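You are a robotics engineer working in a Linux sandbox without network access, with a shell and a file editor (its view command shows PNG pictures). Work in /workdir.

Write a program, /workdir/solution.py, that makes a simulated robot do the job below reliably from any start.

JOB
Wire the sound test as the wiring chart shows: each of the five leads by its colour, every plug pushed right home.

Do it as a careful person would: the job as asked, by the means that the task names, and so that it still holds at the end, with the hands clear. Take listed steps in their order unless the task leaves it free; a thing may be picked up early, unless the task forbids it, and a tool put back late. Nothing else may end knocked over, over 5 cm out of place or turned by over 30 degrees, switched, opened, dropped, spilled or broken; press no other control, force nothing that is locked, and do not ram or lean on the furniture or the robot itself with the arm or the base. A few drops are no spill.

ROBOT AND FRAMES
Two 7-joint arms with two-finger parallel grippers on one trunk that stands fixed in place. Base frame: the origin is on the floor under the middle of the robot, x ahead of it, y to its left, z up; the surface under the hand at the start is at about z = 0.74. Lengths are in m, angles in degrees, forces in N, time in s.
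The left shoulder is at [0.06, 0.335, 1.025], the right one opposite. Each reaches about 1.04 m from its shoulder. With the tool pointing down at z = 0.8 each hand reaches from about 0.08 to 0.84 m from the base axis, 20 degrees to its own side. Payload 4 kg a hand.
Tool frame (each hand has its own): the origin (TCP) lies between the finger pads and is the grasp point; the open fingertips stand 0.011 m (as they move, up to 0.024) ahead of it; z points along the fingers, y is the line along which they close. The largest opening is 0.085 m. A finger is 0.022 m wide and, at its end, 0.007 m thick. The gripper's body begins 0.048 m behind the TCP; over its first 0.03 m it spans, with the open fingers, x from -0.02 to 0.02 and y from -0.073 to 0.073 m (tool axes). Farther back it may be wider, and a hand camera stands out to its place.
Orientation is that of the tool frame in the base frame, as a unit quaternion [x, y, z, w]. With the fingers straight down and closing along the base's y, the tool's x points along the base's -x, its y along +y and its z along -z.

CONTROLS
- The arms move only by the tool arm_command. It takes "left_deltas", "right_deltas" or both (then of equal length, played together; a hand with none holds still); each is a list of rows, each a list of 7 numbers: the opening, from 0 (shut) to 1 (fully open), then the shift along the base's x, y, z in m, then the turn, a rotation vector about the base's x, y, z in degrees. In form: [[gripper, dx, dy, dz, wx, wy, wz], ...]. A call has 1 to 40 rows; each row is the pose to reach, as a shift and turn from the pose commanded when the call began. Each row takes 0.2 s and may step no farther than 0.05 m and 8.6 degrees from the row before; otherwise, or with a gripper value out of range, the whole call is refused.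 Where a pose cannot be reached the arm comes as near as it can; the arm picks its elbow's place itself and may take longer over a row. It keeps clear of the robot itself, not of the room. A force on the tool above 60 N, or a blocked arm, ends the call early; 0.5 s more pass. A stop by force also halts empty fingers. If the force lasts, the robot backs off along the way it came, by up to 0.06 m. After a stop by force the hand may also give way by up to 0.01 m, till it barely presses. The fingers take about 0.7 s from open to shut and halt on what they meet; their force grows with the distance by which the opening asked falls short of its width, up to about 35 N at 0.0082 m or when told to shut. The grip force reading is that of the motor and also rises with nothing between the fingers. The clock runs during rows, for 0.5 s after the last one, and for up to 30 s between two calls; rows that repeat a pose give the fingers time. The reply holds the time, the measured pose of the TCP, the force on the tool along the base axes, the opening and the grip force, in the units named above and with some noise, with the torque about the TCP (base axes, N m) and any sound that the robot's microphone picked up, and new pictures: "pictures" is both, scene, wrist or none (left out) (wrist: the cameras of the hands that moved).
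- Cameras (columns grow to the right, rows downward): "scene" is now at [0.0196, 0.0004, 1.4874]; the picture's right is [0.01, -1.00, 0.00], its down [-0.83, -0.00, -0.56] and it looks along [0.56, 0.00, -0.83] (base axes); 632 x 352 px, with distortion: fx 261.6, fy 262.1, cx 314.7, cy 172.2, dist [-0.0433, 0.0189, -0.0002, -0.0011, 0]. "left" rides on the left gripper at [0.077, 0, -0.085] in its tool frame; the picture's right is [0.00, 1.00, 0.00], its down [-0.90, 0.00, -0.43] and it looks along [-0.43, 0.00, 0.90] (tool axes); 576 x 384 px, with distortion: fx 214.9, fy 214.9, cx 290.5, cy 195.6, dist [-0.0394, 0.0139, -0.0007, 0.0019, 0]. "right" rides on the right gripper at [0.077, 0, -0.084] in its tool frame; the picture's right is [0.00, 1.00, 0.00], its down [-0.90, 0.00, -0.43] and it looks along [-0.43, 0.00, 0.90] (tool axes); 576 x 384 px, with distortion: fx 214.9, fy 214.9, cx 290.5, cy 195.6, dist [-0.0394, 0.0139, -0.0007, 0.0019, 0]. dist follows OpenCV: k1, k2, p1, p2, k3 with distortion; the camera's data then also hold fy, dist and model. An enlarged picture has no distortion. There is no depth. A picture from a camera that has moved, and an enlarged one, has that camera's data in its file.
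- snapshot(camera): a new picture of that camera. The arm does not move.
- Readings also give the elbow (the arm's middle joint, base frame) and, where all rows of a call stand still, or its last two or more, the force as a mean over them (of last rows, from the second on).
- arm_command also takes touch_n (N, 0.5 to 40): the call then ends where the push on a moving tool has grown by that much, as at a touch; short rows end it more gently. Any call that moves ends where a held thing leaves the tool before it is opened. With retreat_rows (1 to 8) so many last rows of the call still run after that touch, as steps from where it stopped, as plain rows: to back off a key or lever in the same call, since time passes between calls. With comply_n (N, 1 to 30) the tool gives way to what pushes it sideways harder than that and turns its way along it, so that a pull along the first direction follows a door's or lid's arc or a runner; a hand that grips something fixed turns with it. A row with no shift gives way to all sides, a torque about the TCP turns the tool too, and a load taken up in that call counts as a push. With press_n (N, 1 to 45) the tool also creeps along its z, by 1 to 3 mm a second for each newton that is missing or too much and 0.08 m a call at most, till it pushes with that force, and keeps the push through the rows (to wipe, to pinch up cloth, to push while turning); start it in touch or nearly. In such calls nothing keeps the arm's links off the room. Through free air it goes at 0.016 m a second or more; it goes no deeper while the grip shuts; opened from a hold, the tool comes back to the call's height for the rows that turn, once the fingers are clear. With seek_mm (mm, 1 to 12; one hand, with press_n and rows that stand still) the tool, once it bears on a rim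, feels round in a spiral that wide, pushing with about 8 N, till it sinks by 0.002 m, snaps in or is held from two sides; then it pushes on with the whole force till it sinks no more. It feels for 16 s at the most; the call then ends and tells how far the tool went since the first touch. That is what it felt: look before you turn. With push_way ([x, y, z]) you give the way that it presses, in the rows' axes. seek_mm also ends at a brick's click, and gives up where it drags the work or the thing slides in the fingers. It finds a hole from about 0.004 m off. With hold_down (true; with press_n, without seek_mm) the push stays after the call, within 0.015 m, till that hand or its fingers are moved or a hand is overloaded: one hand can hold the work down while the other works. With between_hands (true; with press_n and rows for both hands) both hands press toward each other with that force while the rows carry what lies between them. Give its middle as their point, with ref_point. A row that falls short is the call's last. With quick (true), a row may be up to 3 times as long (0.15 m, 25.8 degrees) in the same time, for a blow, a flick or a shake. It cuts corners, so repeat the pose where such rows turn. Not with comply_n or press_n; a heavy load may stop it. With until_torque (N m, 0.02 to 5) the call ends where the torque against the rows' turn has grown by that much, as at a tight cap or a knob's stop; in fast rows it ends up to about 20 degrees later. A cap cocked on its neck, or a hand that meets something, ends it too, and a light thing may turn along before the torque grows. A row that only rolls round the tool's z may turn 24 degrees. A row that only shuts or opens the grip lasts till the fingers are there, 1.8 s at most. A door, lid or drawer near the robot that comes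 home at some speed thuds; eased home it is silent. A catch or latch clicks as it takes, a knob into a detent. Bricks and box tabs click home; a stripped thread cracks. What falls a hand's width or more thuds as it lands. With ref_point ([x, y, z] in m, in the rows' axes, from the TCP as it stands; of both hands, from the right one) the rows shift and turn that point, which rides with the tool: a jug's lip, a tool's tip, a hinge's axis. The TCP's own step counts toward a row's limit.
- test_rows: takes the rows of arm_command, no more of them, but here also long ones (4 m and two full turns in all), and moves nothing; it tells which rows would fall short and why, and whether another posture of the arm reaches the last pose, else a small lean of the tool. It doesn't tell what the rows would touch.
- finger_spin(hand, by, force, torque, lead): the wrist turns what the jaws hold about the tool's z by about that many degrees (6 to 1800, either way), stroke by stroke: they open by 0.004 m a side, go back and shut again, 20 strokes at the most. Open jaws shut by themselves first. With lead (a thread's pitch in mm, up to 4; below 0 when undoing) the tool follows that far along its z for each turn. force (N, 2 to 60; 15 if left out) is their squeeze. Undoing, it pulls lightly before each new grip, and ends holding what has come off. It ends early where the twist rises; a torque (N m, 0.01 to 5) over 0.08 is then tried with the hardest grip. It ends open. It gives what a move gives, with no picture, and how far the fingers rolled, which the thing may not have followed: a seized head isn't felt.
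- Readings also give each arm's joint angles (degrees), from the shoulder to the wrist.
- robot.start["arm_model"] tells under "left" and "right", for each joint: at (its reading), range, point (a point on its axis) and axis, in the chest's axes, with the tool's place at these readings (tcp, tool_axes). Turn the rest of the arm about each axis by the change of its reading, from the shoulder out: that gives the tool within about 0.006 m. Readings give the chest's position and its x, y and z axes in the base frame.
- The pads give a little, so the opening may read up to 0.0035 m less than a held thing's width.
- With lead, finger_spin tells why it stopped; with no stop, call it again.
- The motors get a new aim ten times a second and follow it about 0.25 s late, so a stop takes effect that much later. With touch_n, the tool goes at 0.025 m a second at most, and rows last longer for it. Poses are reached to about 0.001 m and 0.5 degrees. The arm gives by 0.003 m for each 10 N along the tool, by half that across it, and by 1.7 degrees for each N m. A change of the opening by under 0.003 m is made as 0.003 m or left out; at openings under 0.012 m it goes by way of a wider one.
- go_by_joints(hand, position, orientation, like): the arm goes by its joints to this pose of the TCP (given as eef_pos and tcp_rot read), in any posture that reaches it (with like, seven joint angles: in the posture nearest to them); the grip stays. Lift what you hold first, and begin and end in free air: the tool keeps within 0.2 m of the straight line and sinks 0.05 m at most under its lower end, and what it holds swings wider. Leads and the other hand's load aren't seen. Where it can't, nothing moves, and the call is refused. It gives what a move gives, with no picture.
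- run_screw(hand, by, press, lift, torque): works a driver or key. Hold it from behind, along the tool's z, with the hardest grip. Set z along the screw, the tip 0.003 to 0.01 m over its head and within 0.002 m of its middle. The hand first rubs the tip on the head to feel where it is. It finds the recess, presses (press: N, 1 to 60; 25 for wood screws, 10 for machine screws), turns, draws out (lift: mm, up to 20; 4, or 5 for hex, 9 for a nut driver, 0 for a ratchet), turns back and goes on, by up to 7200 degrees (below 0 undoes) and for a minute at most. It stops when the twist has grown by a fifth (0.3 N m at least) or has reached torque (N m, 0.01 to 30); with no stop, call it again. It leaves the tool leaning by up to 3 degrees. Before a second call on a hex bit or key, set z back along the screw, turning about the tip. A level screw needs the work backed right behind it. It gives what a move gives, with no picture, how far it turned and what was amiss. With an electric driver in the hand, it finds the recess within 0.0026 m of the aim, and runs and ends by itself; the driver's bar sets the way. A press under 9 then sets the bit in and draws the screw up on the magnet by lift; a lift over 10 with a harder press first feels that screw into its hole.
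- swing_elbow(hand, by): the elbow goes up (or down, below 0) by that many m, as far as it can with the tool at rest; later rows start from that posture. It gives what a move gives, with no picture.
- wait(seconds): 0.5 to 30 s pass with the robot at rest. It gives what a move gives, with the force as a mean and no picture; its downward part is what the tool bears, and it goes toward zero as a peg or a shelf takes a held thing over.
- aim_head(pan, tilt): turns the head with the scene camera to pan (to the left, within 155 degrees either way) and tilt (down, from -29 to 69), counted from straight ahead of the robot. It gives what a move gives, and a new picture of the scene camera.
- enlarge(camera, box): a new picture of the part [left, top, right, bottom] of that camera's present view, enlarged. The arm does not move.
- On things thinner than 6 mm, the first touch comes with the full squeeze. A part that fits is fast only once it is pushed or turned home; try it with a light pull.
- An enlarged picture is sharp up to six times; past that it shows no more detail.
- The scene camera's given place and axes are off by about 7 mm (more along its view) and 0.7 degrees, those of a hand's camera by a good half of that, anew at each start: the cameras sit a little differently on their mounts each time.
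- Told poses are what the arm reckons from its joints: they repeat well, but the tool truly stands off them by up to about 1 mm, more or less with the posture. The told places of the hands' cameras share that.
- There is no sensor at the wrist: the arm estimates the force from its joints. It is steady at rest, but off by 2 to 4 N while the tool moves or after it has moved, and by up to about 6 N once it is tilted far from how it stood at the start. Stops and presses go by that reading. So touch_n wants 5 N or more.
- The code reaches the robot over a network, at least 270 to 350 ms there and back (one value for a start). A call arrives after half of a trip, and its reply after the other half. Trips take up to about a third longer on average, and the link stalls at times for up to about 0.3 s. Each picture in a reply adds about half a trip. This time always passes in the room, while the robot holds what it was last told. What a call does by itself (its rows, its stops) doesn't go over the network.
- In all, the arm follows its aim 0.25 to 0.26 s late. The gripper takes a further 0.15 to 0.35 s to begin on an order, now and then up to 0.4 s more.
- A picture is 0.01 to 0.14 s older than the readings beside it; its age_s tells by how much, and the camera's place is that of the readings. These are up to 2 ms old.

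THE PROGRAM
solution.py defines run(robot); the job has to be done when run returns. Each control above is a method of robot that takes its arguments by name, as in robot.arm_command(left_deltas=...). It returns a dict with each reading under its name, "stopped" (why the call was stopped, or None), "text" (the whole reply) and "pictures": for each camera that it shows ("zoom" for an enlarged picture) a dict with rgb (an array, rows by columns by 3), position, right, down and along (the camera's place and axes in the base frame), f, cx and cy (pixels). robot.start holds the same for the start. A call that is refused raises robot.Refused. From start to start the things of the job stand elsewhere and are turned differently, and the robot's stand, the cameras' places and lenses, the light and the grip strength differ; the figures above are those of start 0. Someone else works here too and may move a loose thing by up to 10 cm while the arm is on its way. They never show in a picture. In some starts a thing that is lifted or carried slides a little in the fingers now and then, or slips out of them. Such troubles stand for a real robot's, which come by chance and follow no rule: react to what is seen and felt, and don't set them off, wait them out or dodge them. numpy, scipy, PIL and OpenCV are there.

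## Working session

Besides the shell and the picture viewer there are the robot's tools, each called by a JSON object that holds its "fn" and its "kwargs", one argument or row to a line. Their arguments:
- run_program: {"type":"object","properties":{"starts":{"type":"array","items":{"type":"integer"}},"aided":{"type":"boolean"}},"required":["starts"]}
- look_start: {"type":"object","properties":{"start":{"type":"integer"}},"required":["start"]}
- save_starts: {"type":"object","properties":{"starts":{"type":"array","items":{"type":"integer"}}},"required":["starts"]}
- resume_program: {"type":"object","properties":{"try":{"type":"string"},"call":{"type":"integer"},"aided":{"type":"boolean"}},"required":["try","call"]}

Start 0 reads:
t: 0.0
left_eef_pos: [0.4286, 0.1663, 1.1115]
left_tcp_rot: [0.0, 1.0, 0.0, 0.0]
left_force: [0.0, 0.0, 0.0]
left_ft_torque: [0.0, 0.0, 0.0]
left_finger_gap: 0.0853
left_grasp_force: 0.0
left_joint angles: [-1.0, 15.1, -33.6, 79.6, 8.3, 87.8, 148.0]
left_elbow: [0.1659, 0.338, 1.4319]
right_eef_pos: [0.4428, -0.1243, 1.0708]
right_tcp_rot: [-0.001, 1.0, 0.001, 0.0]
right_force: [0.0, 0.0, 0.0]
right_ft_torque: [0.0, 0.0, 0.0]
right_finger_gap: 0.0853
right_grasp_force: 0.0
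right_joint angles: [1.5, 21.4, -39.4, 80.6, 13.4, 82.7, 139.5]
right_elbow: [0.2101, -0.3331, 1.4179]
chest position: [-0.0001, -0.0, 1.0249]
chest axes: [[1.0, 0.0004, 0.0], [-0.0004, 1.0, 0.0], [0.0, 0.0, 1.0]]
head pan, tilt: [0.3, 56.0]
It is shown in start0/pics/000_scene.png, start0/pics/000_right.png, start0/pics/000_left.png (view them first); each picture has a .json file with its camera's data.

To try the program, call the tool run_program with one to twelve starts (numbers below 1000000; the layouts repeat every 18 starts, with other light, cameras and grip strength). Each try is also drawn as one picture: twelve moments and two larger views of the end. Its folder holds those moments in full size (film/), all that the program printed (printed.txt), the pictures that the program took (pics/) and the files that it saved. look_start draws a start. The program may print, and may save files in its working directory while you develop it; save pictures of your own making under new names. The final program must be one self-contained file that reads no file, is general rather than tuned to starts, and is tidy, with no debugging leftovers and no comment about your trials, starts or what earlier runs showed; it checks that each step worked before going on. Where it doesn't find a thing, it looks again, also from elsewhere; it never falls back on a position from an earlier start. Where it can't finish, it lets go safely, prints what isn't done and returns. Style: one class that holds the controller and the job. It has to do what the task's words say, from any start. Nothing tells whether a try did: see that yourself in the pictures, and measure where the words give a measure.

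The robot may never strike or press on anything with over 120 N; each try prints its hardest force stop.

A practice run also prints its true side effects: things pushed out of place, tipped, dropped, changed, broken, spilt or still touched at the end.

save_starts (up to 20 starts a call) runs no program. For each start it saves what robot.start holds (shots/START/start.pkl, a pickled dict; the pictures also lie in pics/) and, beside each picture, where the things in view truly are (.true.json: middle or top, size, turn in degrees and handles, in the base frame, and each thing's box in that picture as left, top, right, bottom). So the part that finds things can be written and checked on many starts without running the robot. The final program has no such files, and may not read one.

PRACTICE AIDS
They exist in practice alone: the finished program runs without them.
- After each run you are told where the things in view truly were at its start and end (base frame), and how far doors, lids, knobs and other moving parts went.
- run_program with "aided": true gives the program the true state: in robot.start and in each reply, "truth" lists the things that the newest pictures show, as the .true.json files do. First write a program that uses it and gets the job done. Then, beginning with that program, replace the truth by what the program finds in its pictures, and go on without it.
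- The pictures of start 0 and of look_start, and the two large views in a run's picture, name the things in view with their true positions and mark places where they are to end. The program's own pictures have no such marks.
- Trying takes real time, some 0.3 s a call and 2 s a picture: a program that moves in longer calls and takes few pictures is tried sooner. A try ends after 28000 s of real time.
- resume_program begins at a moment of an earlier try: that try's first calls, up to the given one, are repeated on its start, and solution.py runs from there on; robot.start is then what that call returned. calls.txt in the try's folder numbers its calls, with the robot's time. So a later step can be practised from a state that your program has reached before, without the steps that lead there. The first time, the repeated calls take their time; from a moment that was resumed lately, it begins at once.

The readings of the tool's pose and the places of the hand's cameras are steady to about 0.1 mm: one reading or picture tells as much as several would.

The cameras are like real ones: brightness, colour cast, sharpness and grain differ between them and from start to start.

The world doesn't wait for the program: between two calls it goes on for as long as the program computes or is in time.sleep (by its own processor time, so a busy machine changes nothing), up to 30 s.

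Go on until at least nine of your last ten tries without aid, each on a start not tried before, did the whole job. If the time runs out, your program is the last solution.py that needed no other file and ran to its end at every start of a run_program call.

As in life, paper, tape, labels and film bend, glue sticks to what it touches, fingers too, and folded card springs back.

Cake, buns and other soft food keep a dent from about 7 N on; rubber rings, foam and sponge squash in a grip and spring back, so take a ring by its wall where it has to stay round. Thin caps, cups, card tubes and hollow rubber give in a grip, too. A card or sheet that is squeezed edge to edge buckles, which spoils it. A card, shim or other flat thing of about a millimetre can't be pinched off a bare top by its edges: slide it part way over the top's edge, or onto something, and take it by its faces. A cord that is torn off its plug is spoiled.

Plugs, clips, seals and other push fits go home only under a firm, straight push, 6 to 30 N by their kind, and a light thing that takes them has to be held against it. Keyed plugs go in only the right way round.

```bash
cd /workdir; ls -laR . | head -50; cat start0/pics/*.json; nproc; free -g; python3 -V
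```

```text
.:
total 16
drwxr-xr-x  4 agent agent 4096 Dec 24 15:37 .
drwxr-xr-x 22 root  root  4096 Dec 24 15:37 ..
drwxr-xr-x  2 agent agent 4096 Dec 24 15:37 pics
drwxr-xr-x  3 agent agent 4096 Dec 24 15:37 start0

./pics:
total 8
drwxr-xr-x 2 agent agent 4096 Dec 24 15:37 .
drwxr-xr-x 4 agent agent 4096 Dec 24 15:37 ..

./start0:
total 12
drwxr-xr-x 3 agent agent 4096 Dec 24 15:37 .
drwxr-xr-x 4 agent agent 4096 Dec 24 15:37 ..
drwxr-xr-x 2 agent agent 4096 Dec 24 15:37 pics

./start0/pics:
total 912
drwxr-xr-x 2 agent agent   4096 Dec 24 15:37 .
drwxr-xr-x 3 agent agent   4096 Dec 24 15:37 ..
-rw-r--r-- 1 agent agent    271 Jan  1  1970 000_left.json
-rw-r--r-- 1 agent agent 291729 Jan  1  1970 000_left.png
-rw-r--r-- 1 agent agent    274 Jan  1  1970 000_right.json
-rw-r--r-- 1 agent agent 314076 Jan  1  1970 000_right.png
-rw-r--r-- 1 agent agent    275 Jan  1  1970 000_scene.json
-rw-r--r-- 1 agent agent 300845 Jan  1  1970 000_scene.png
{"position": [0.3515, 0.1664, 1.1966], "right": [-0.0013, 1.0, 0.002], "down": [0.903, 0.0004, 0.4296], "along": [0.4296, 0.0023, -0.903], "f": 214.9, "cx": 290.5, "cy": 195.6, "fy": 214.9, "dist": [-0.0394, 0.0139, -0.0007, 0.0019, 0], "model": "radial", "age_s": 0.029}{"position": [0.3649, -0.1254, 1.1559], "right": [-0.002, 1.0, 0.0031], "down": [0.9026, 0.0005, 0.4305], "along": [0.4305, 0.0037, -0.9026], "f": 214.9, "cx": 290.5, "cy": 195.6, "fy": 214.9, "dist": [-0.0394, 0.0139, -0.0007, 0.0019, 0], "model": "radial", "age_s": 0.035}{"position": [0.0196, 0.0004, 1.4874], "right": [0.0051, -1.0, 0.0], "down": [-0.8292, -0.0042, -0.5589], "along": [0.5589, 0.0029, -0.8292], "f": 261.6, "cx": 314.7, "cy": 172.2, "fy": 262.1, "dist": [-0.0433, 0.0189, -0.0002, -0.0011, 0], "model": "radial", "age_s": 0.042}2
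               total        used        free      shared  buff/cache   available
Mem:               3           0           3           0           0           3
Swap:              0           0           0
Python 3.13.15
```

View /workdir/start0/pics/000_scene.png

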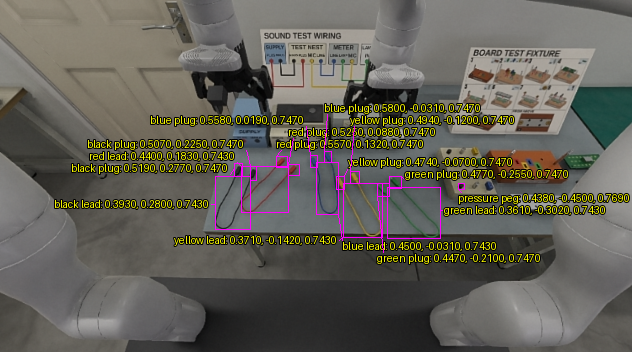

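View /workdir/start0/pics/000_right.png

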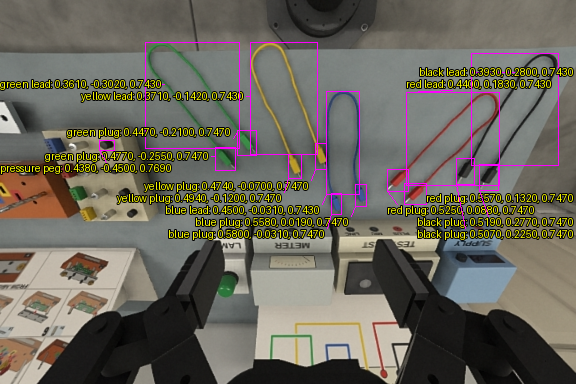

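View /workdir/start0/pics/000_left.png

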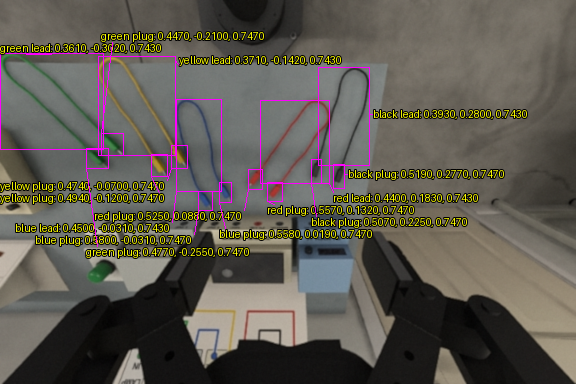

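{"fn": "save_starts", "kwargs": {
  "starts": [0,1,2,3,4,5,6,7,8,9,10,11,12,13,14,15,16,17]
}}

```text
shots/0: start.pkl, pics/000_scene.true.json, pics/000_right.true.json, pics/000_left.true.json
shots/1: start.pkl, pics/000_scene.true.json, pics/000_right.true.json, pics/000_left.true.json
shots/2: start.pkl, pics/000_scene.true.json, pics/000_right.true.json, pics/000_left.true.json
shots/3: start.pkl, pics/000_scene.true.json, pics/000_right.true.json, pics/000_left.true.json
shots/4: start.pkl, pics/000_scene.true.json, pics/000_right.true.json, pics/000_left.true.json
shots/5: start.pkl, pics/000_scene.true.json, pics/000_right.true.json, pics/000_left.true.json
shots/6: start.pkl, pics/000_scene.true.json, pics/000_right.true.json, pics/000_left.true.json
shots/7: start.pkl, pics/000_scene.true.json, pics/000_right.true.json, pics/000_left.true.json
shots/8: start.pkl, pics/000_scene.true.json, pics/000_right.true.json, pics/000_left.true.json
shots/9: start.pkl, pics/000_scene.true.json, pics/000_right.true.json, pics/000_left.true.json
shots/10: start.pkl, pics/000_scene.true.json, pics/000_right.true.json, pics/000_left.true.json
shots/11: start.pkl, pics/000_scene.true.json, pics/000_right.true.json, pics/000_left.true.json
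shots/12: start.pkl, pics/000_scene.true.json, pics/000_right.true.json, pics/000_left.true.json
shots/13: start.pkl, pics/000_scene.true.json, pics/000_right.true.json, pics/000_left.true.json
shots/14: start.pkl, pics/000_scene.true.json, pics/000_right.true.json, pics/000_left.true.json
shots/15: start.pkl, pics/000_scene.true.json, pics/000_right.true.json, pics/000_left.true.json
shots/16: start.pkl, pics/000_scene.true.json, pics/000_right.true.json, pics/000_left.true.json
shots/17: start.pkl, pics/000_scene.true.json, pics/000_right.true.json, pics/000_left.true.json
```

```bash
cd /workdir; ls -R shots/0; cat shots/0/pics/*.true.json; python3 -c "
import pickle
d=pickle.load(open('shots/0/start.pkl','rb'))
for k,v in d.items():
    if k=='pictures':
        for c,p in v.items(): print(c,{a:(b if a!='rgb' else b.shape) for a,b in p.items()})
    else: print(k,v)
"
```

```text
shots/0:
pics
start.pkl

shots/0/pics:
000_left.json
000_left.png
000_left.true.json
000_right.json
000_right.png
000_right.true.json
000_scene.json
000_scene.png
000_scene.true.json
{"time_s": 0.0, "things": [{"name": "red lead", "centre": [0.44, 0.183, 0.743], "corners": [[0.363, 0.217, 0.742], [0.504, 0.104, 0.747], [0.535, 0.147, 0.747], [0.388, 0.245, 0.742]], "top_z": 0.747, "box": [260, 100, 329, 183]}, {"name": "red plug", "centre": [0.557, 0.132, 0.747], "size": [0.014, 0.014, 0.056], "yaw": -126.0, "tilt": 90, "foot_top_z": [0.74, 0.753], "box": [267, 182, 282, 201]}, {"name": "red plug", "centre": [0.525, 0.088, 0.747], "size": [0.014, 0.014, 0.056], "yaw": -126.0, "tilt": 90, "foot_top_z": [0.74, 0.753], "box": [248, 169, 262, 189]}, {"name": "black lead", "centre": [0.393, 0.28, 0.743], "corners": [[0.31, 0.277, 0.742], [0.481, 0.231, 0.747], [0.494, 0.283, 0.747], [0.319, 0.312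, 0.742]], "top_z": 0.747, "box": [318, 67, 369, 165]}, {"name": "black plug", "centre": [0.519, 0.277, 0.747], "size": [0.014, 0.014, 0.056], "yaw": -103.0, "tilt": 90, "foot_top_z": [0.74, 0.753], "box": [333, 164, 344, 188]}, {"name": "black plug", "centre": [0.507, 0.225, 0.747], "size": [0.014, 0.014, 0.056], "yaw": -103.0, "tilt": 90, "foot_top_z": [0.74, 0.753], "box": [311, 159, 321, 183]}, {"name": "yellow lead", "centre": [0.371, -0.142, 0.743], "corners": [[0.292, -0.15, 0.742], [0.311, -0.191, 0.742], [0.471, -0.13, 0.747], [0.451, -0.08, 0.747]], "top_z": 0.747, "box": [98, 56, 175, 155]}, {"name": "yellow plug", "centre": [0.474, -0.07, 0.747], "size": [0.014, 0.014, 0.054], "yaw": -67.0, "tilt": 90, "foot_top_z": [0.74, 0.753], "box": [171, 145, 187, 168]}, {"name": "yellow plug", "centre": [0.494, -0.12, 0.747], "size": [0.014, 0.014, 0.054], "yaw": -67.0, "tilt": 90, "foot_top_z": [0.74, 0.753], "box": [151, 154, 167, 176]}, {"name": "blue lead", "centre": [0.45, -0.031, 0.743], "corners": [[0.368, -0.02, 0.742], [0.369, -0.053, 0.742], [0.557, -0.041, 0.747], [0.535, 0.009, 0.747]], "top_z": 0.747, "box": [176, 99, 221, 191]}, {"name": "blue plug", "centre": [0.558, 0.019, 0.747], "size": [0.014, 0.014, 0.054], "yaw": -67.0, "tilt": 90, "foot_top_z": [0.74, 0.753], "box": [219, 182, 231, 202]}, {"name": "blue plug", "centre": [0.58, -0.031, 0.747], "size": [0.014, 0.014, 0.054], "yaw": -67.0, "tilt": 90, "foot_top_z": [0.74, 0.753], "box": [198, 191, 212, 210]}, {"name": "green lead", "centre": [0.361, -0.302, 0.743], "corners": [[0.287, -0.334, 0.742], [0.307, -0.365, 0.742], [0.457, -0.269, 0.747], [0.426, -0.224, 0.747]], "top_z": 0.747, "box": [0, 53, 103, 149]}, {"name": "green plug", "centre": [0.447, -0.21, 0.747], "size": [0.014, 0.014, 0.054],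 "yaw": -56.0, "tilt": 90, "foot_top_z": [0.74, 0.753], "box": [101, 133, 123, 155]}, {"name": "green plug", "centre": [0.477, -0.255, 0.747], "size": [0.014, 0.014, 0.054], "yaw": -56.0, "tilt": 90, "foot_top_z": [0.74, 0.753], "box": [86, 148, 108, 168]}, {"name": "pressure peg", "centre": [0.438, -0.45, 0.769], "size": [0.014, 0.014, 0.05], "yaw": -90.0, "tilt": 0, "foot_top_z": [0.744, 0.794]}]}{"time_s": 0.0, "things": [{"name": "red lead", "centre": [0.44, 0.183, 0.743], "corners": [[0.363, 0.217, 0.742], [0.504, 0.104, 0.747], [0.535, 0.147, 0.747], [0.388, 0.245, 0.742]], "top_z": 0.747, "box": [406, 92, 499, 185]}, {"name": "red plug", "centre": [0.557, 0.132, 0.747], "size": [0.014, 0.014, 0.056], "yaw": -126.0, "tilt": 90, "foot_top_z": [0.74, 0.753], "box": [404, 183, 426, 204]}, {"name": "red plug", "centre": [0.525, 0.088, 0.747], "size": [0.014, 0.014, 0.056], "yaw": -126.0, "tilt": 90, "foot_top_z": [0.74, 0.753], "box": [387, 169, 408, 191]}, {"name": "black lead", "centre": [0.393, 0.28, 0.743], "corners": [[0.31, 0.277, 0.742], [0.481, 0.231, 0.747], [0.494, 0.283, 0.747], [0.319, 0.312, 0.742]], "top_z": 0.747, "box": [471, 53, 558, 165]}, {"name": "black plug", "centre": [0.519, 0.277, 0.747], "size": [0.014, 0.014, 0.056], "yaw": -103.0, "tilt": 90, "foot_top_z": [0.74, 0.753], "box": [479, 164, 498, 190]}, {"name": "black plug", "centre": [0.507, 0.225, 0.747], "size": [0.014, 0.014, 0.056], "yaw": -103.0, "tilt": 90, "foot_top_z": [0.74, 0.753], "box": [456, 158, 474, 184]}, {"name": "yellow lead", "centre": [0.371, -0.142, 0.743], "corners": [[0.292, -0.15, 0.742], [0.311, -0.191, 0.742], [0.471, -0.13, 0.747], [0.451, -0.08, 0.747]], "top_z": 0.747, "box": [250, 42, 317, 154]}, {"name": "yellow plug", "centre": [0.474, -0.07, 0.747], "size": [0.014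, 0.014, 0.054], "yaw": -67.0, "tilt": 90, "foot_top_z": [0.74, 0.753], "box": [315, 143, 326, 169]}, {"name": "yellow plug", "centre": [0.494, -0.12, 0.747], "size": [0.014, 0.014, 0.054], "yaw": -67.0, "tilt": 90, "foot_top_z": [0.74, 0.753], "box": [288, 154, 301, 178]}, {"name": "blue lead", "centre": [0.45, -0.031, 0.743], "corners": [[0.368, -0.02, 0.742], [0.369, -0.053, 0.742], [0.557, -0.041, 0.747], [0.535, 0.009, 0.747]], "top_z": 0.747, "box": [326, 91, 359, 194]}, {"name": "blue plug", "centre": [0.558, 0.019, 0.747], "size": [0.014, 0.014, 0.054], "yaw": -67.0, "tilt": 90, "foot_top_z": [0.74, 0.753], "box": [355, 184, 366, 206]}, {"name": "blue plug", "centre": [0.58, -0.031, 0.747], "size": [0.014, 0.014, 0.054], "yaw": -67.0, "tilt": 90, "foot_top_z": [0.74, 0.753], "box": [331, 193, 341, 214]}, {"name": "green lead", "centre": [0.361, -0.302, 0.743], "corners": [[0.287, -0.334, 0.742], [0.307, -0.365, 0.742], [0.457, -0.269, 0.747], [0.426, -0.224, 0.747]], "top_z": 0.747, "box": [145, 42, 239, 148]}, {"name": "green plug", "centre": [0.447, -0.21, 0.747], "size": [0.014, 0.014, 0.054], "yaw": -56.0, "tilt": 90, "foot_top_z": [0.74, 0.753], "box": [237, 130, 256, 155]}, {"name": "green plug", "centre": [0.477, -0.255, 0.747], "size": [0.014, 0.014, 0.054], "yaw": -56.0, "tilt": 90, "foot_top_z": [0.74, 0.753], "box": [215, 147, 235, 170]}, {"name": "pressure peg", "centre": [0.438, -0.45, 0.769], "size": [0.014, 0.014, 0.05], "yaw": -90.0, "tilt": 0, "foot_top_z": [0.744, 0.794], "box": [99, 140, 114, 150]}]}{"time_s": 0.0, "things": [{"name": "red lead", "centre": [0.44, 0.183, 0.743], "corners": [[0.363, 0.217, 0.742], [0.504, 0.104, 0.747], [0.535, 0.147, 0.747], [0.388, 0.245, 0.742]], "top_z": 0.747, "box": [241, 166, 288, 212]}, {"name": "red plug",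 "centre": [0.557, 0.132, 0.747], "size": [0.014, 0.014, 0.056], "yaw": -126.0, "tilt": 90, "foot_top_z": [0.74, 0.753], "box": [276, 156, 287, 167]}, {"name": "red plug", "centre": [0.525, 0.088, 0.747], "size": [0.014, 0.014, 0.056], "yaw": -126.0, "tilt": 90, "foot_top_z": [0.74, 0.753], "box": [288, 164, 299, 175]}, {"name": "black lead", "centre": [0.393, 0.28, 0.743], "corners": [[0.31, 0.277, 0.742], [0.481, 0.231, 0.747], [0.494, 0.283, 0.747], [0.319, 0.312, 0.742]], "top_z": 0.747, "box": [215, 176, 250, 229]}, {"name": "black plug", "centre": [0.519, 0.277, 0.747], "size": [0.014, 0.014, 0.056], "yaw": -103.0, "tilt": 90, "foot_top_z": [0.74, 0.753], "box": [234, 163, 242, 176]}, {"name": "black plug", "centre": [0.507, 0.225, 0.747], "size": [0.014, 0.014, 0.056], "yaw": -103.0, "tilt": 90, "foot_top_z": [0.74, 0.753], "box": [250, 166, 256, 180]}, {"name": "yellow lead", "centre": [0.371, -0.142, 0.743], "corners": [[0.292, -0.15, 0.742], [0.311, -0.191, 0.742], [0.471, -0.13, 0.747], [0.451, -0.08, 0.747]], "top_z": 0.747, "box": [343, 183, 382, 237]}, {"name": "yellow plug", "centre": [0.474, -0.07, 0.747], "size": [0.014, 0.014, 0.054], "yaw": -67.0, "tilt": 90, "foot_top_z": [0.74, 0.753], "box": [336, 176, 344, 189]}, {"name": "yellow plug", "centre": [0.494, -0.12, 0.747], "size": [0.014, 0.014, 0.054], "yaw": -67.0, "tilt": 90, "foot_top_z": [0.74, 0.753], "box": [350, 171, 359, 183]}, {"name": "blue lead", "centre": [0.45, -0.031, 0.743], "corners": [[0.368, -0.02, 0.742], [0.369, -0.053, 0.742], [0.557, -0.041, 0.747], [0.535, 0.009, 0.747]], "top_z": 0.747, "box": [316, 162, 338, 214]}, {"name": "blue plug", "centre": [0.558, 0.019, 0.747], "size": [0.014, 0.014, 0.054], "yaw": -67.0, "tilt": 90, "foot_top_z": [0.74, 0.753], "box": [310, 155, 317,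 167]}, {"name": "blue plug", "centre": [0.58, -0.031, 0.747], "size": [0.014, 0.014, 0.054], "yaw": -67.0, "tilt": 90, "foot_top_z": [0.74, 0.753], "box": [324, 151, 331, 162]}, {"name": "green lead", "centre": [0.361, -0.302, 0.743], "corners": [[0.287, -0.334, 0.742], [0.307, -0.365, 0.742], [0.457, -0.269, 0.747], [0.426, -0.224, 0.747]], "top_z": 0.747, "box": [387, 187, 440, 238]}, {"name": "green plug", "centre": [0.447, -0.21, 0.747], "size": [0.014, 0.014, 0.054], "yaw": -56.0, "tilt": 90, "foot_top_z": [0.74, 0.753], "box": [377, 183, 389, 196]}, {"name": "green plug", "centre": [0.477, -0.255, 0.747], "size": [0.014, 0.014, 0.054], "yaw": -56.0, "tilt": 90, "foot_top_z": [0.74, 0.753], "box": [389, 176, 401, 188]}, {"name": "pressure peg", "centre": [0.438, -0.45, 0.769], "size": [0.014, 0.014, 0.05], "yaw": -90.0, "tilt": 0, "foot_top_z": [0.744, 0.794], "box": [458, 183, 464, 189]}]}stopped None
text t: 0.0
left_eef_pos: [0.4286, 0.1663, 1.1115]
left_tcp_rot: [0.0, 1.0, 0.0, 0.0]
left_force: [0.0, 0.0, 0.0]
left_ft_torque: [0.0, 0.0, 0.0]
left_finger_gap: 0.0853
left_grasp_force: 0.0
left_joint angles: [-1.0, 15.1, -33.6, 79.6, 8.3, 87.8, 148.0]
left_elbow: [0.1659, 0.338, 1.4319]
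right_eef_pos: [0.4428, -0.1243, 1.0708]
right_tcp_rot: [-0.001, 1.0, 0.001, 0.0]
right_force: [0.0, 0.0, 0.0]
right_ft_torque: [0.0, 0.0, 0.0]
right_finger_gap: 0.0853
right_grasp_force: 0.0
right_joint angles: [1.5, 21.4, -39.4, 80.6, 13.4, 82.7, 139.5]
right_elbow: [0.2101, -0.3331, 1.4179]
chest position: [-0.0001, -0.0, 1.0249]
chest axes: [[1.0, 0.0004, 0.0], [-0.0004, 1.0, 0.0], [0.0, 0.0, 1.0]]
head pan, tilt: [0.3, 56.0]
t 0.0
left_eef_pos [0.4286, 0.1663, 1.1115]
left_tcp_rot [0.0, 1.0, 0.0, 0.0]
left_force [0.0, 0.0, 0.0]
left_ft_torque [0.0, 0.0, 0.0]
left_finger_gap 0.0853
left_grasp_force 0.0
left_joint angles [-1.0, 15.1, -33.6, 79.6, 8.3, 87.8, 148.0]
left_elbow [0.1659, 0.338, 1.4319]
right_eef_pos [0.4428, -0.1243, 1.0708]
right_tcp_rot [-0.001, 1.0, 0.001, 0.0]
right_force [0.0, 0.0, 0.0]
right_ft_torque [0.0, 0.0, 0.0]
right_finger_gap 0.0853
right_grasp_force 0.0
right_joint angles [1.5, 21.4, -39.4, 80.6, 13.4, 82.7, 139.5]
right_elbow [0.2101, -0.3331, 1.4179]
chest position [-0.0001, -0.0, 1.0249]
chest axes [[1.0, 0.0004, 0.0], [-0.0004, 1.0, 0.0], [0.0, 0.0, 1.0]]
head pan, tilt [0.3, 56.0]
scene {'position': array([1.9600e-02, 4.0000e-04, 1.4874e+00]), 'right': array([ 0.0051, -1.    ,  0.    ]), 'down': array([-0.8292, -0.0042, -0.5589]), 'along': array([ 0.5589,  0.0029, -0.8292]), 'f': 261.6, 'cx': 314.7, 'cy': 172.2, 'fy': 262.1, 'dist': array([-0.0433,  0.0189, -0.0002, -0.0011,  0.    ]), 'model': 'radial', 'age_s': 0.042, 'rgb': (352, 632, 3)}
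right {'position': array([ 0.3649, -0.1254,  1.1559]), 'right': array([-0.002 ,  1.    ,  0.0031]), 'down': array([9.026e-01, 5.000e-04, 4.305e-01]), 'along': array([ 0.4305,  0.0037, -0.9026]), 'f': 214.9, 'cx': 290.5, 'cy': 195.6, 'fy': 214.9, 'dist': array([-0.0394,  0.0139, -0.0007,  0.0019,  0.    ]), 'model': 'radial', 'age_s': 0.035, 'rgb': (384, 576, 3)}
left {'position': array([0.3515, 0.1664, 1.1966]), 'right': array([-0.0013,  1.    ,  0.002 ]), 'down': array([9.030e-01, 4.000e-04, 4.296e-01]), 'along': array([ 0.4296,  0.0023, -0.903 ]), 'f': 214.9, 'cx': 290.5, 'cy': 195.6, 'fy': 214.9, 'dist': array([-0.0394,  0.0139, -0.0007,  0.0019,  0.    ]), 'model': 'radial', 'age_s': 0.029, 'rgb': (384, 576, 3)}
arm_model {'left': {'at': [-0.99, 15.07, -33.61, 79.55, 8.29, 87.84, 147.96], 'range': [[-175.0, 175.0], [-126.0, 126.0], [-175.0, 175.0], [2.0, 145.0], [-175.0, 175.0], [-117.0, 117.0], [-175.0, 175.0]], 'point': [[0.06, 0.33, -0.1284], [0.0599, 0.3354, 0.0], [0.1145, 0.3427, 0.2031], [0.1659, 0.3383, 0.4072], [0.3392, 0.2225, 0.4002], [0.4288, 0.1662, 0.3962], [0.4287, 0.1661, 0.2288]], 'axis': [[0.0, 0.0, -1.0], [-0.0173, 0.9999, 0.0], [0.26, 0.0045, 0.9656], [0.52, 0.8419, -0.1439], [0.8473, -0.5298, -0.0378], [0.5302, 0.8479, 0.0002], [0.0, 0.0002, -1.0]], 'slides': [False, False, False, False, False, False, False], 'tcp': [0.4287, 0.1661, 0.0867], 'tool_axes': [[-1.0, -0.0003, 0.0], [-0.0003, 1.0, 0.0002], [0.0, 0.0002, -1.0]]}, 'right': {'at': [1.5, 21.36, -39.35, 80.58, 13.44, 82.71, 139.47], 'range': [[-175.0, 175.0], [-126.0, 126.0], [-175.0, 175.0], [2.0, 145.0], [-175.0, 175.0], [-117.0, 117.0], [-175.0, 175.0]], 'point': [[0.06, -0.33, -0.1284], [0.0601, -0.3354, 0.0], [0.1369, -0.3397, 0.1959], [0.2096, -0.3329, 0.3933], [0.3628, -0.1935, 0.3687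], [0.4425, -0.125, 0.3554], [0.4425, -0.1247, 0.1879]], 'axis': [[0.0, 0.0, 1.0], [-0.0262, 0.9997, 0.0], [-0.3641, -0.0095, -0.9313], [-0.6105, 0.7576, 0.231], [-0.7534, -0.6455, 0.1254], [-0.6505, 0.7595, 0.0005], [-0.0008, -0.0013, 1.0]], 'slides': [False, False, False, False, False, False, False], 'tcp': [0.4426, -0.1245, 0.0459], 'tool_axes': [[-1.0, -0.0009, -0.0008], [-0.0009, 1.0, 0.0013], [0.0008, 0.0013, -1.0]]}}
```

```bash
cd /workdir; mkdir -p tmp; python3 -c "
import pickle,cv2,numpy as np
ims=[]
for s in range(18):
    d=pickle.load(open(f'shots/{s}/start.pkl','rb'))
    im=d['pictures']['scene']['rgb'][:260,120:560,::-1].copy()
    cv2.putText(im,str(s),(5,20),0,0.7,(0,255,255),2)
    ims.append(im)
for k in range(2):
    rows=[np.hstack(ims[k*9+i*3:k*9+i*3+3]) for i in range(3)]
    cv2.imwrite(f'tmp/m{k}.png',cv2.resize(np.vstack(rows),None,fx=1.4,fy=1.4,interpolation=cv2.INTER_CUBIC))
"; pip list 2>/dev/null
```

```text
(no output)
```

View /workdir/tmp/m0.png

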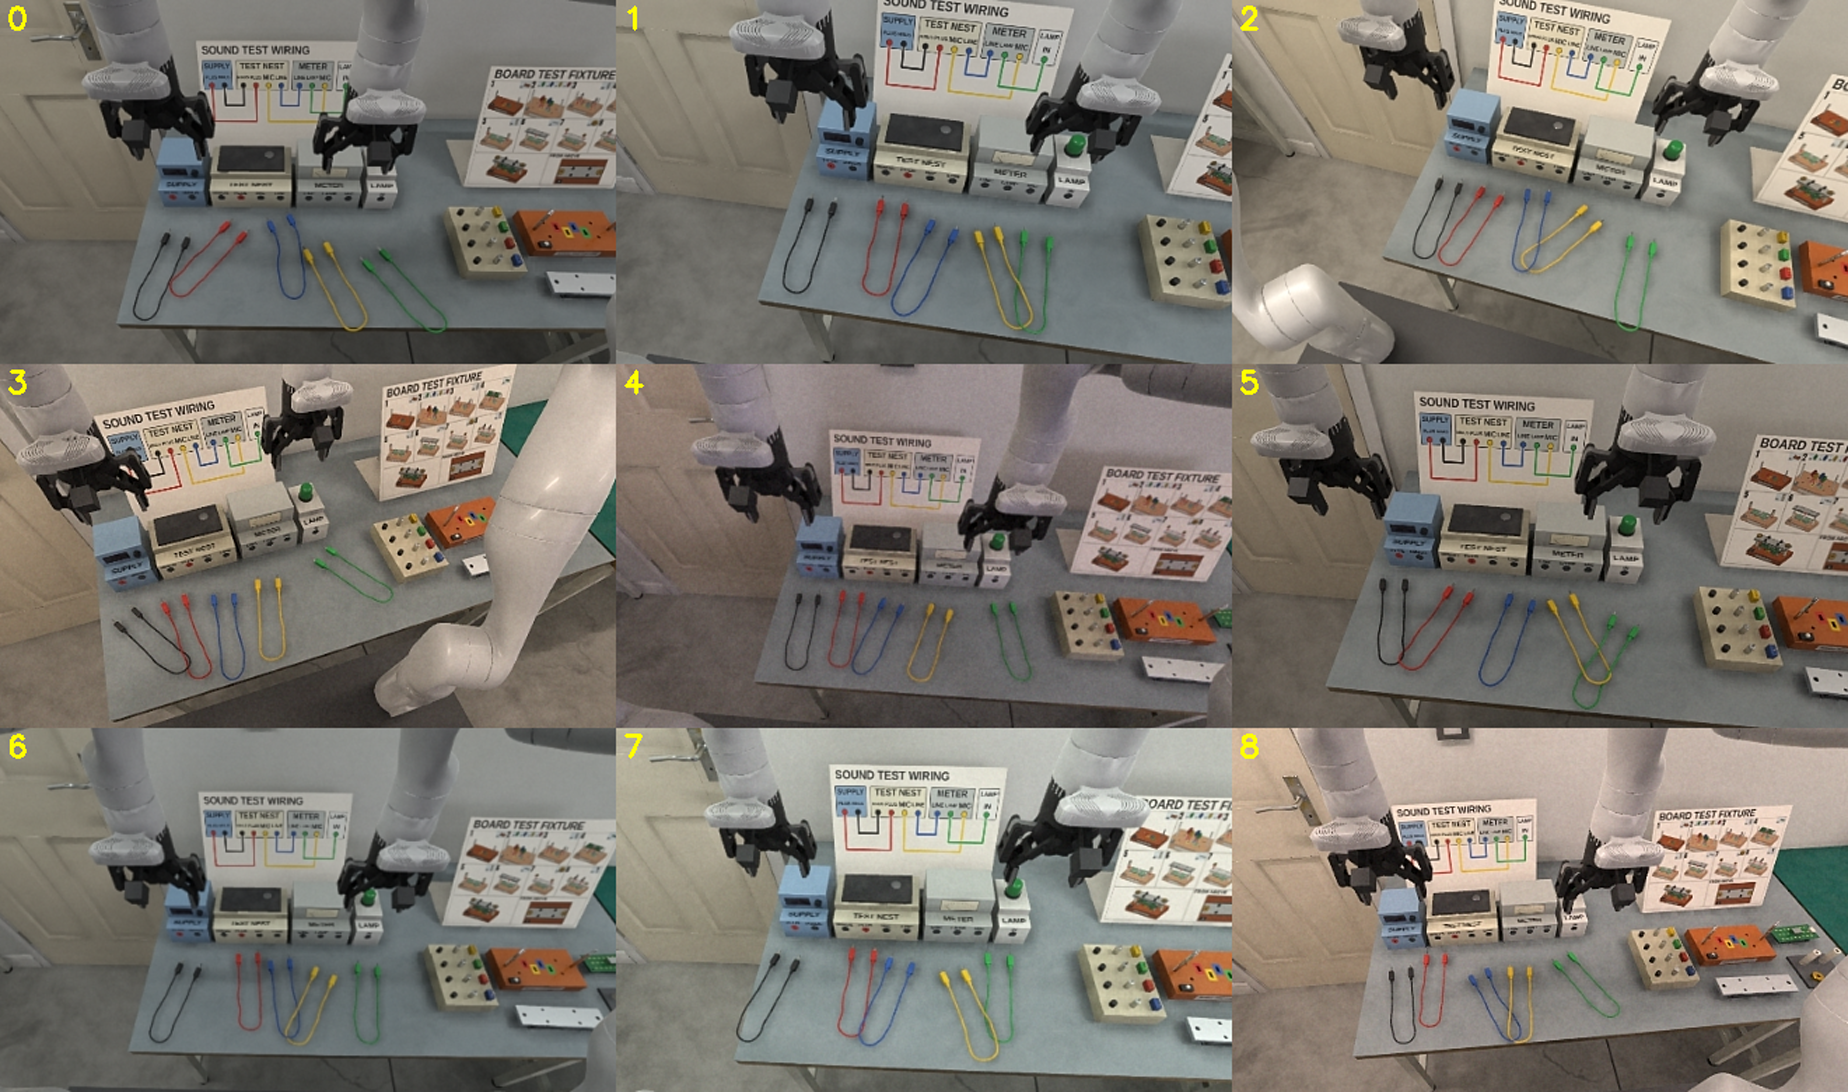

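View /workdir/tmp/m1.png

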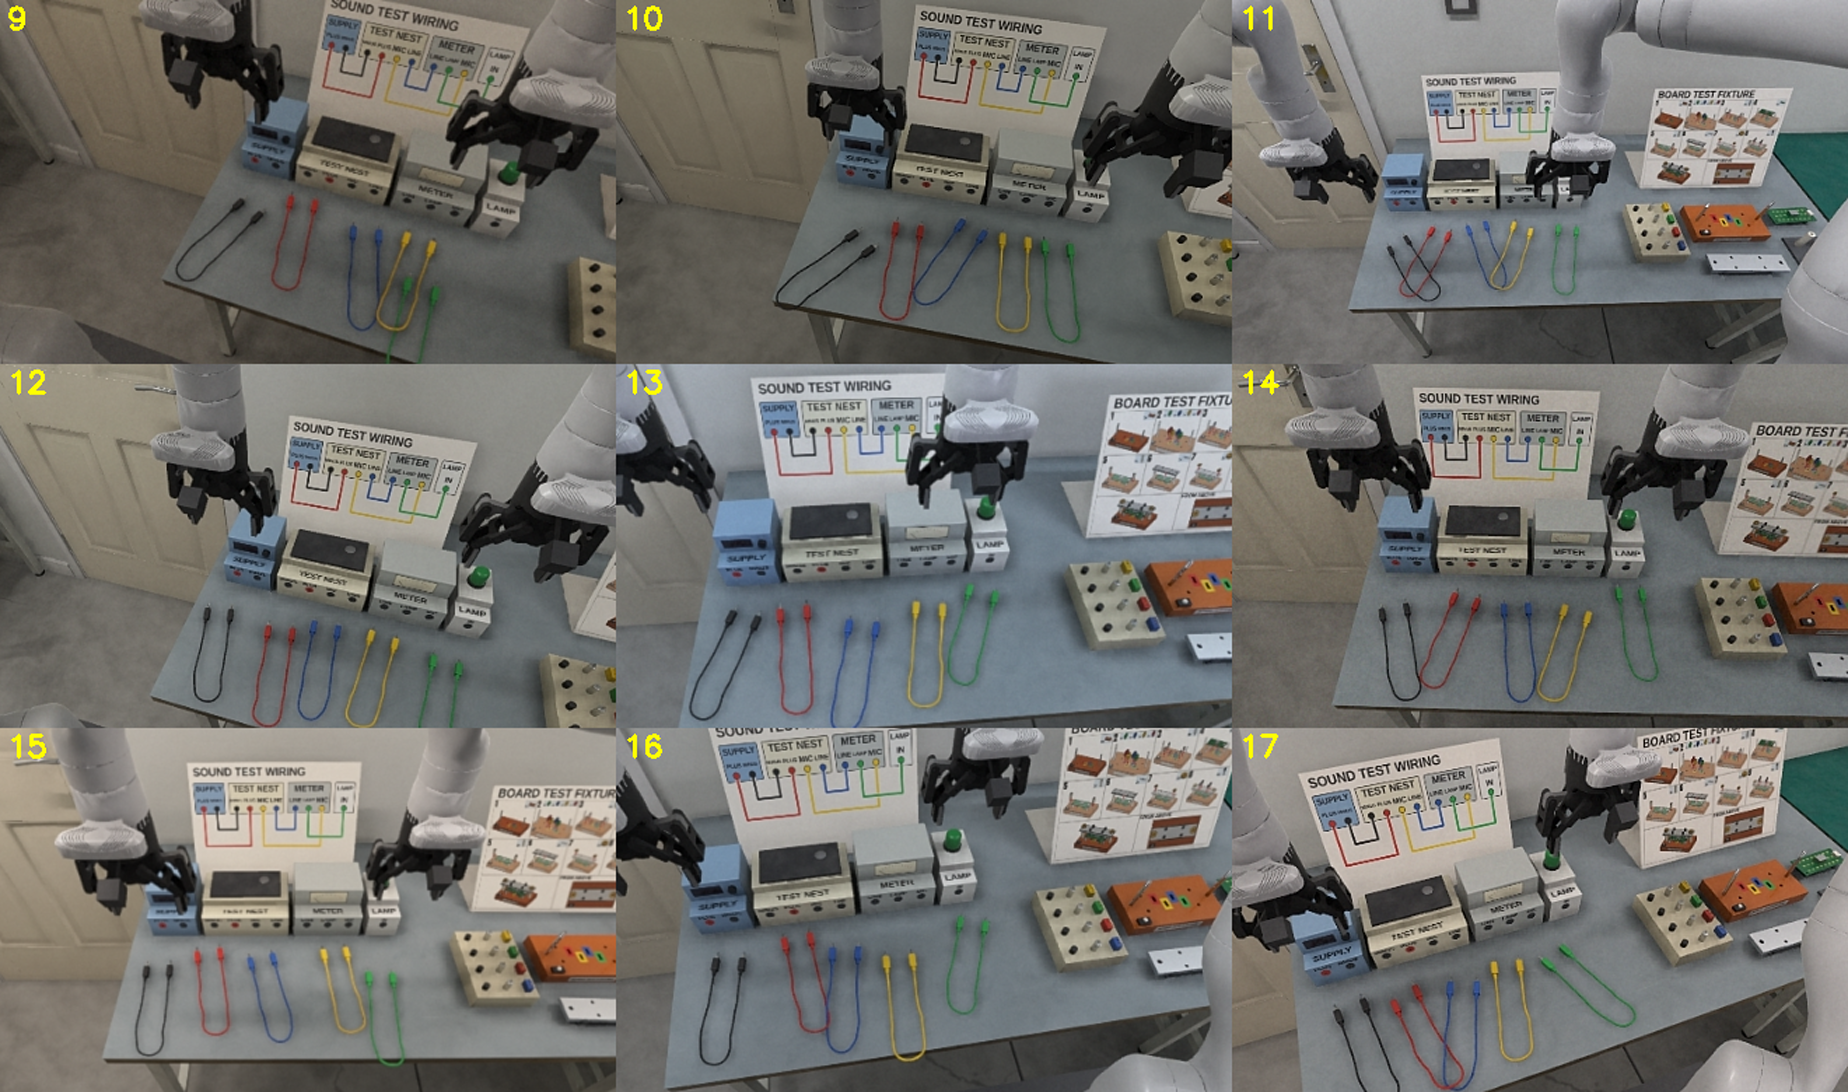

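```bash
cd /workdir; python3 -c "
import json,pickle
for s in range(18):
    th={}
    d=json.load(open(f'shots/{s}/pics/000_scene.true.json'))
    st=pickle.load(open(f'shots/{s}/start.pkl','rb'))
    print(s, st['left_eef_pos'], st['right_eef_pos'], st['head pan, tilt'], st['left_tcp_rot'], st['right_tcp_rot'], round(st['scene']['f']), st['scene']['rgb'].shape, round(st['left']['f']), st['left']['rgb'].shape)
    print('    ',' | '.join(f\"{t['name'][:3]} {t['centre'][0]:.3f},{t['centre'][1]:.3f},{t['centre'][2]:.3f} {t['yaw']:.0f}\" for t in d['things'] if 'plug' in t['name']))
    print('    ',[t['name'] for t in d['things'] if 'plug' not in t['name'] and 'lead' not in t['name']])
" 2>&1 | head -80; python3 -c "
import pickle
st=pickle.load(open('/workdir/shots/0/start.pkl','rb')); print(st.keys())"
```

```text
Traceback (most recent call last):
  File "<string>", line 7, in <module>
    print(s, st['left_eef_pos'], st['right_eef_pos'], st['head pan, tilt'], st['left_tcp_rot'], st['right_tcp_rot'], round(st['scene']['f']), st['scene']['rgb'].shape, round(st['left']['f']), st['left']['rgb'].shape)
                                                                                                                           ~~^^^^^^^^^
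KeyError: 'scene'
dict_keys(['stopped', 'text', 't', 'left_eef_pos', 'left_tcp_rot', 'left_force', 'left_ft_torque', 'left_finger_gap', 'left_grasp_force', 'left_joint angles', 'left_elbow', 'right_eef_pos', 'right_tcp_rot', 'right_force', 'right_ft_torque', 'right_finger_gap', 'right_grasp_force', 'right_joint angles', 'right_elbow', 'chest position', 'chest axes', 'head pan, tilt', 'pictures', 'arm_model'])
```

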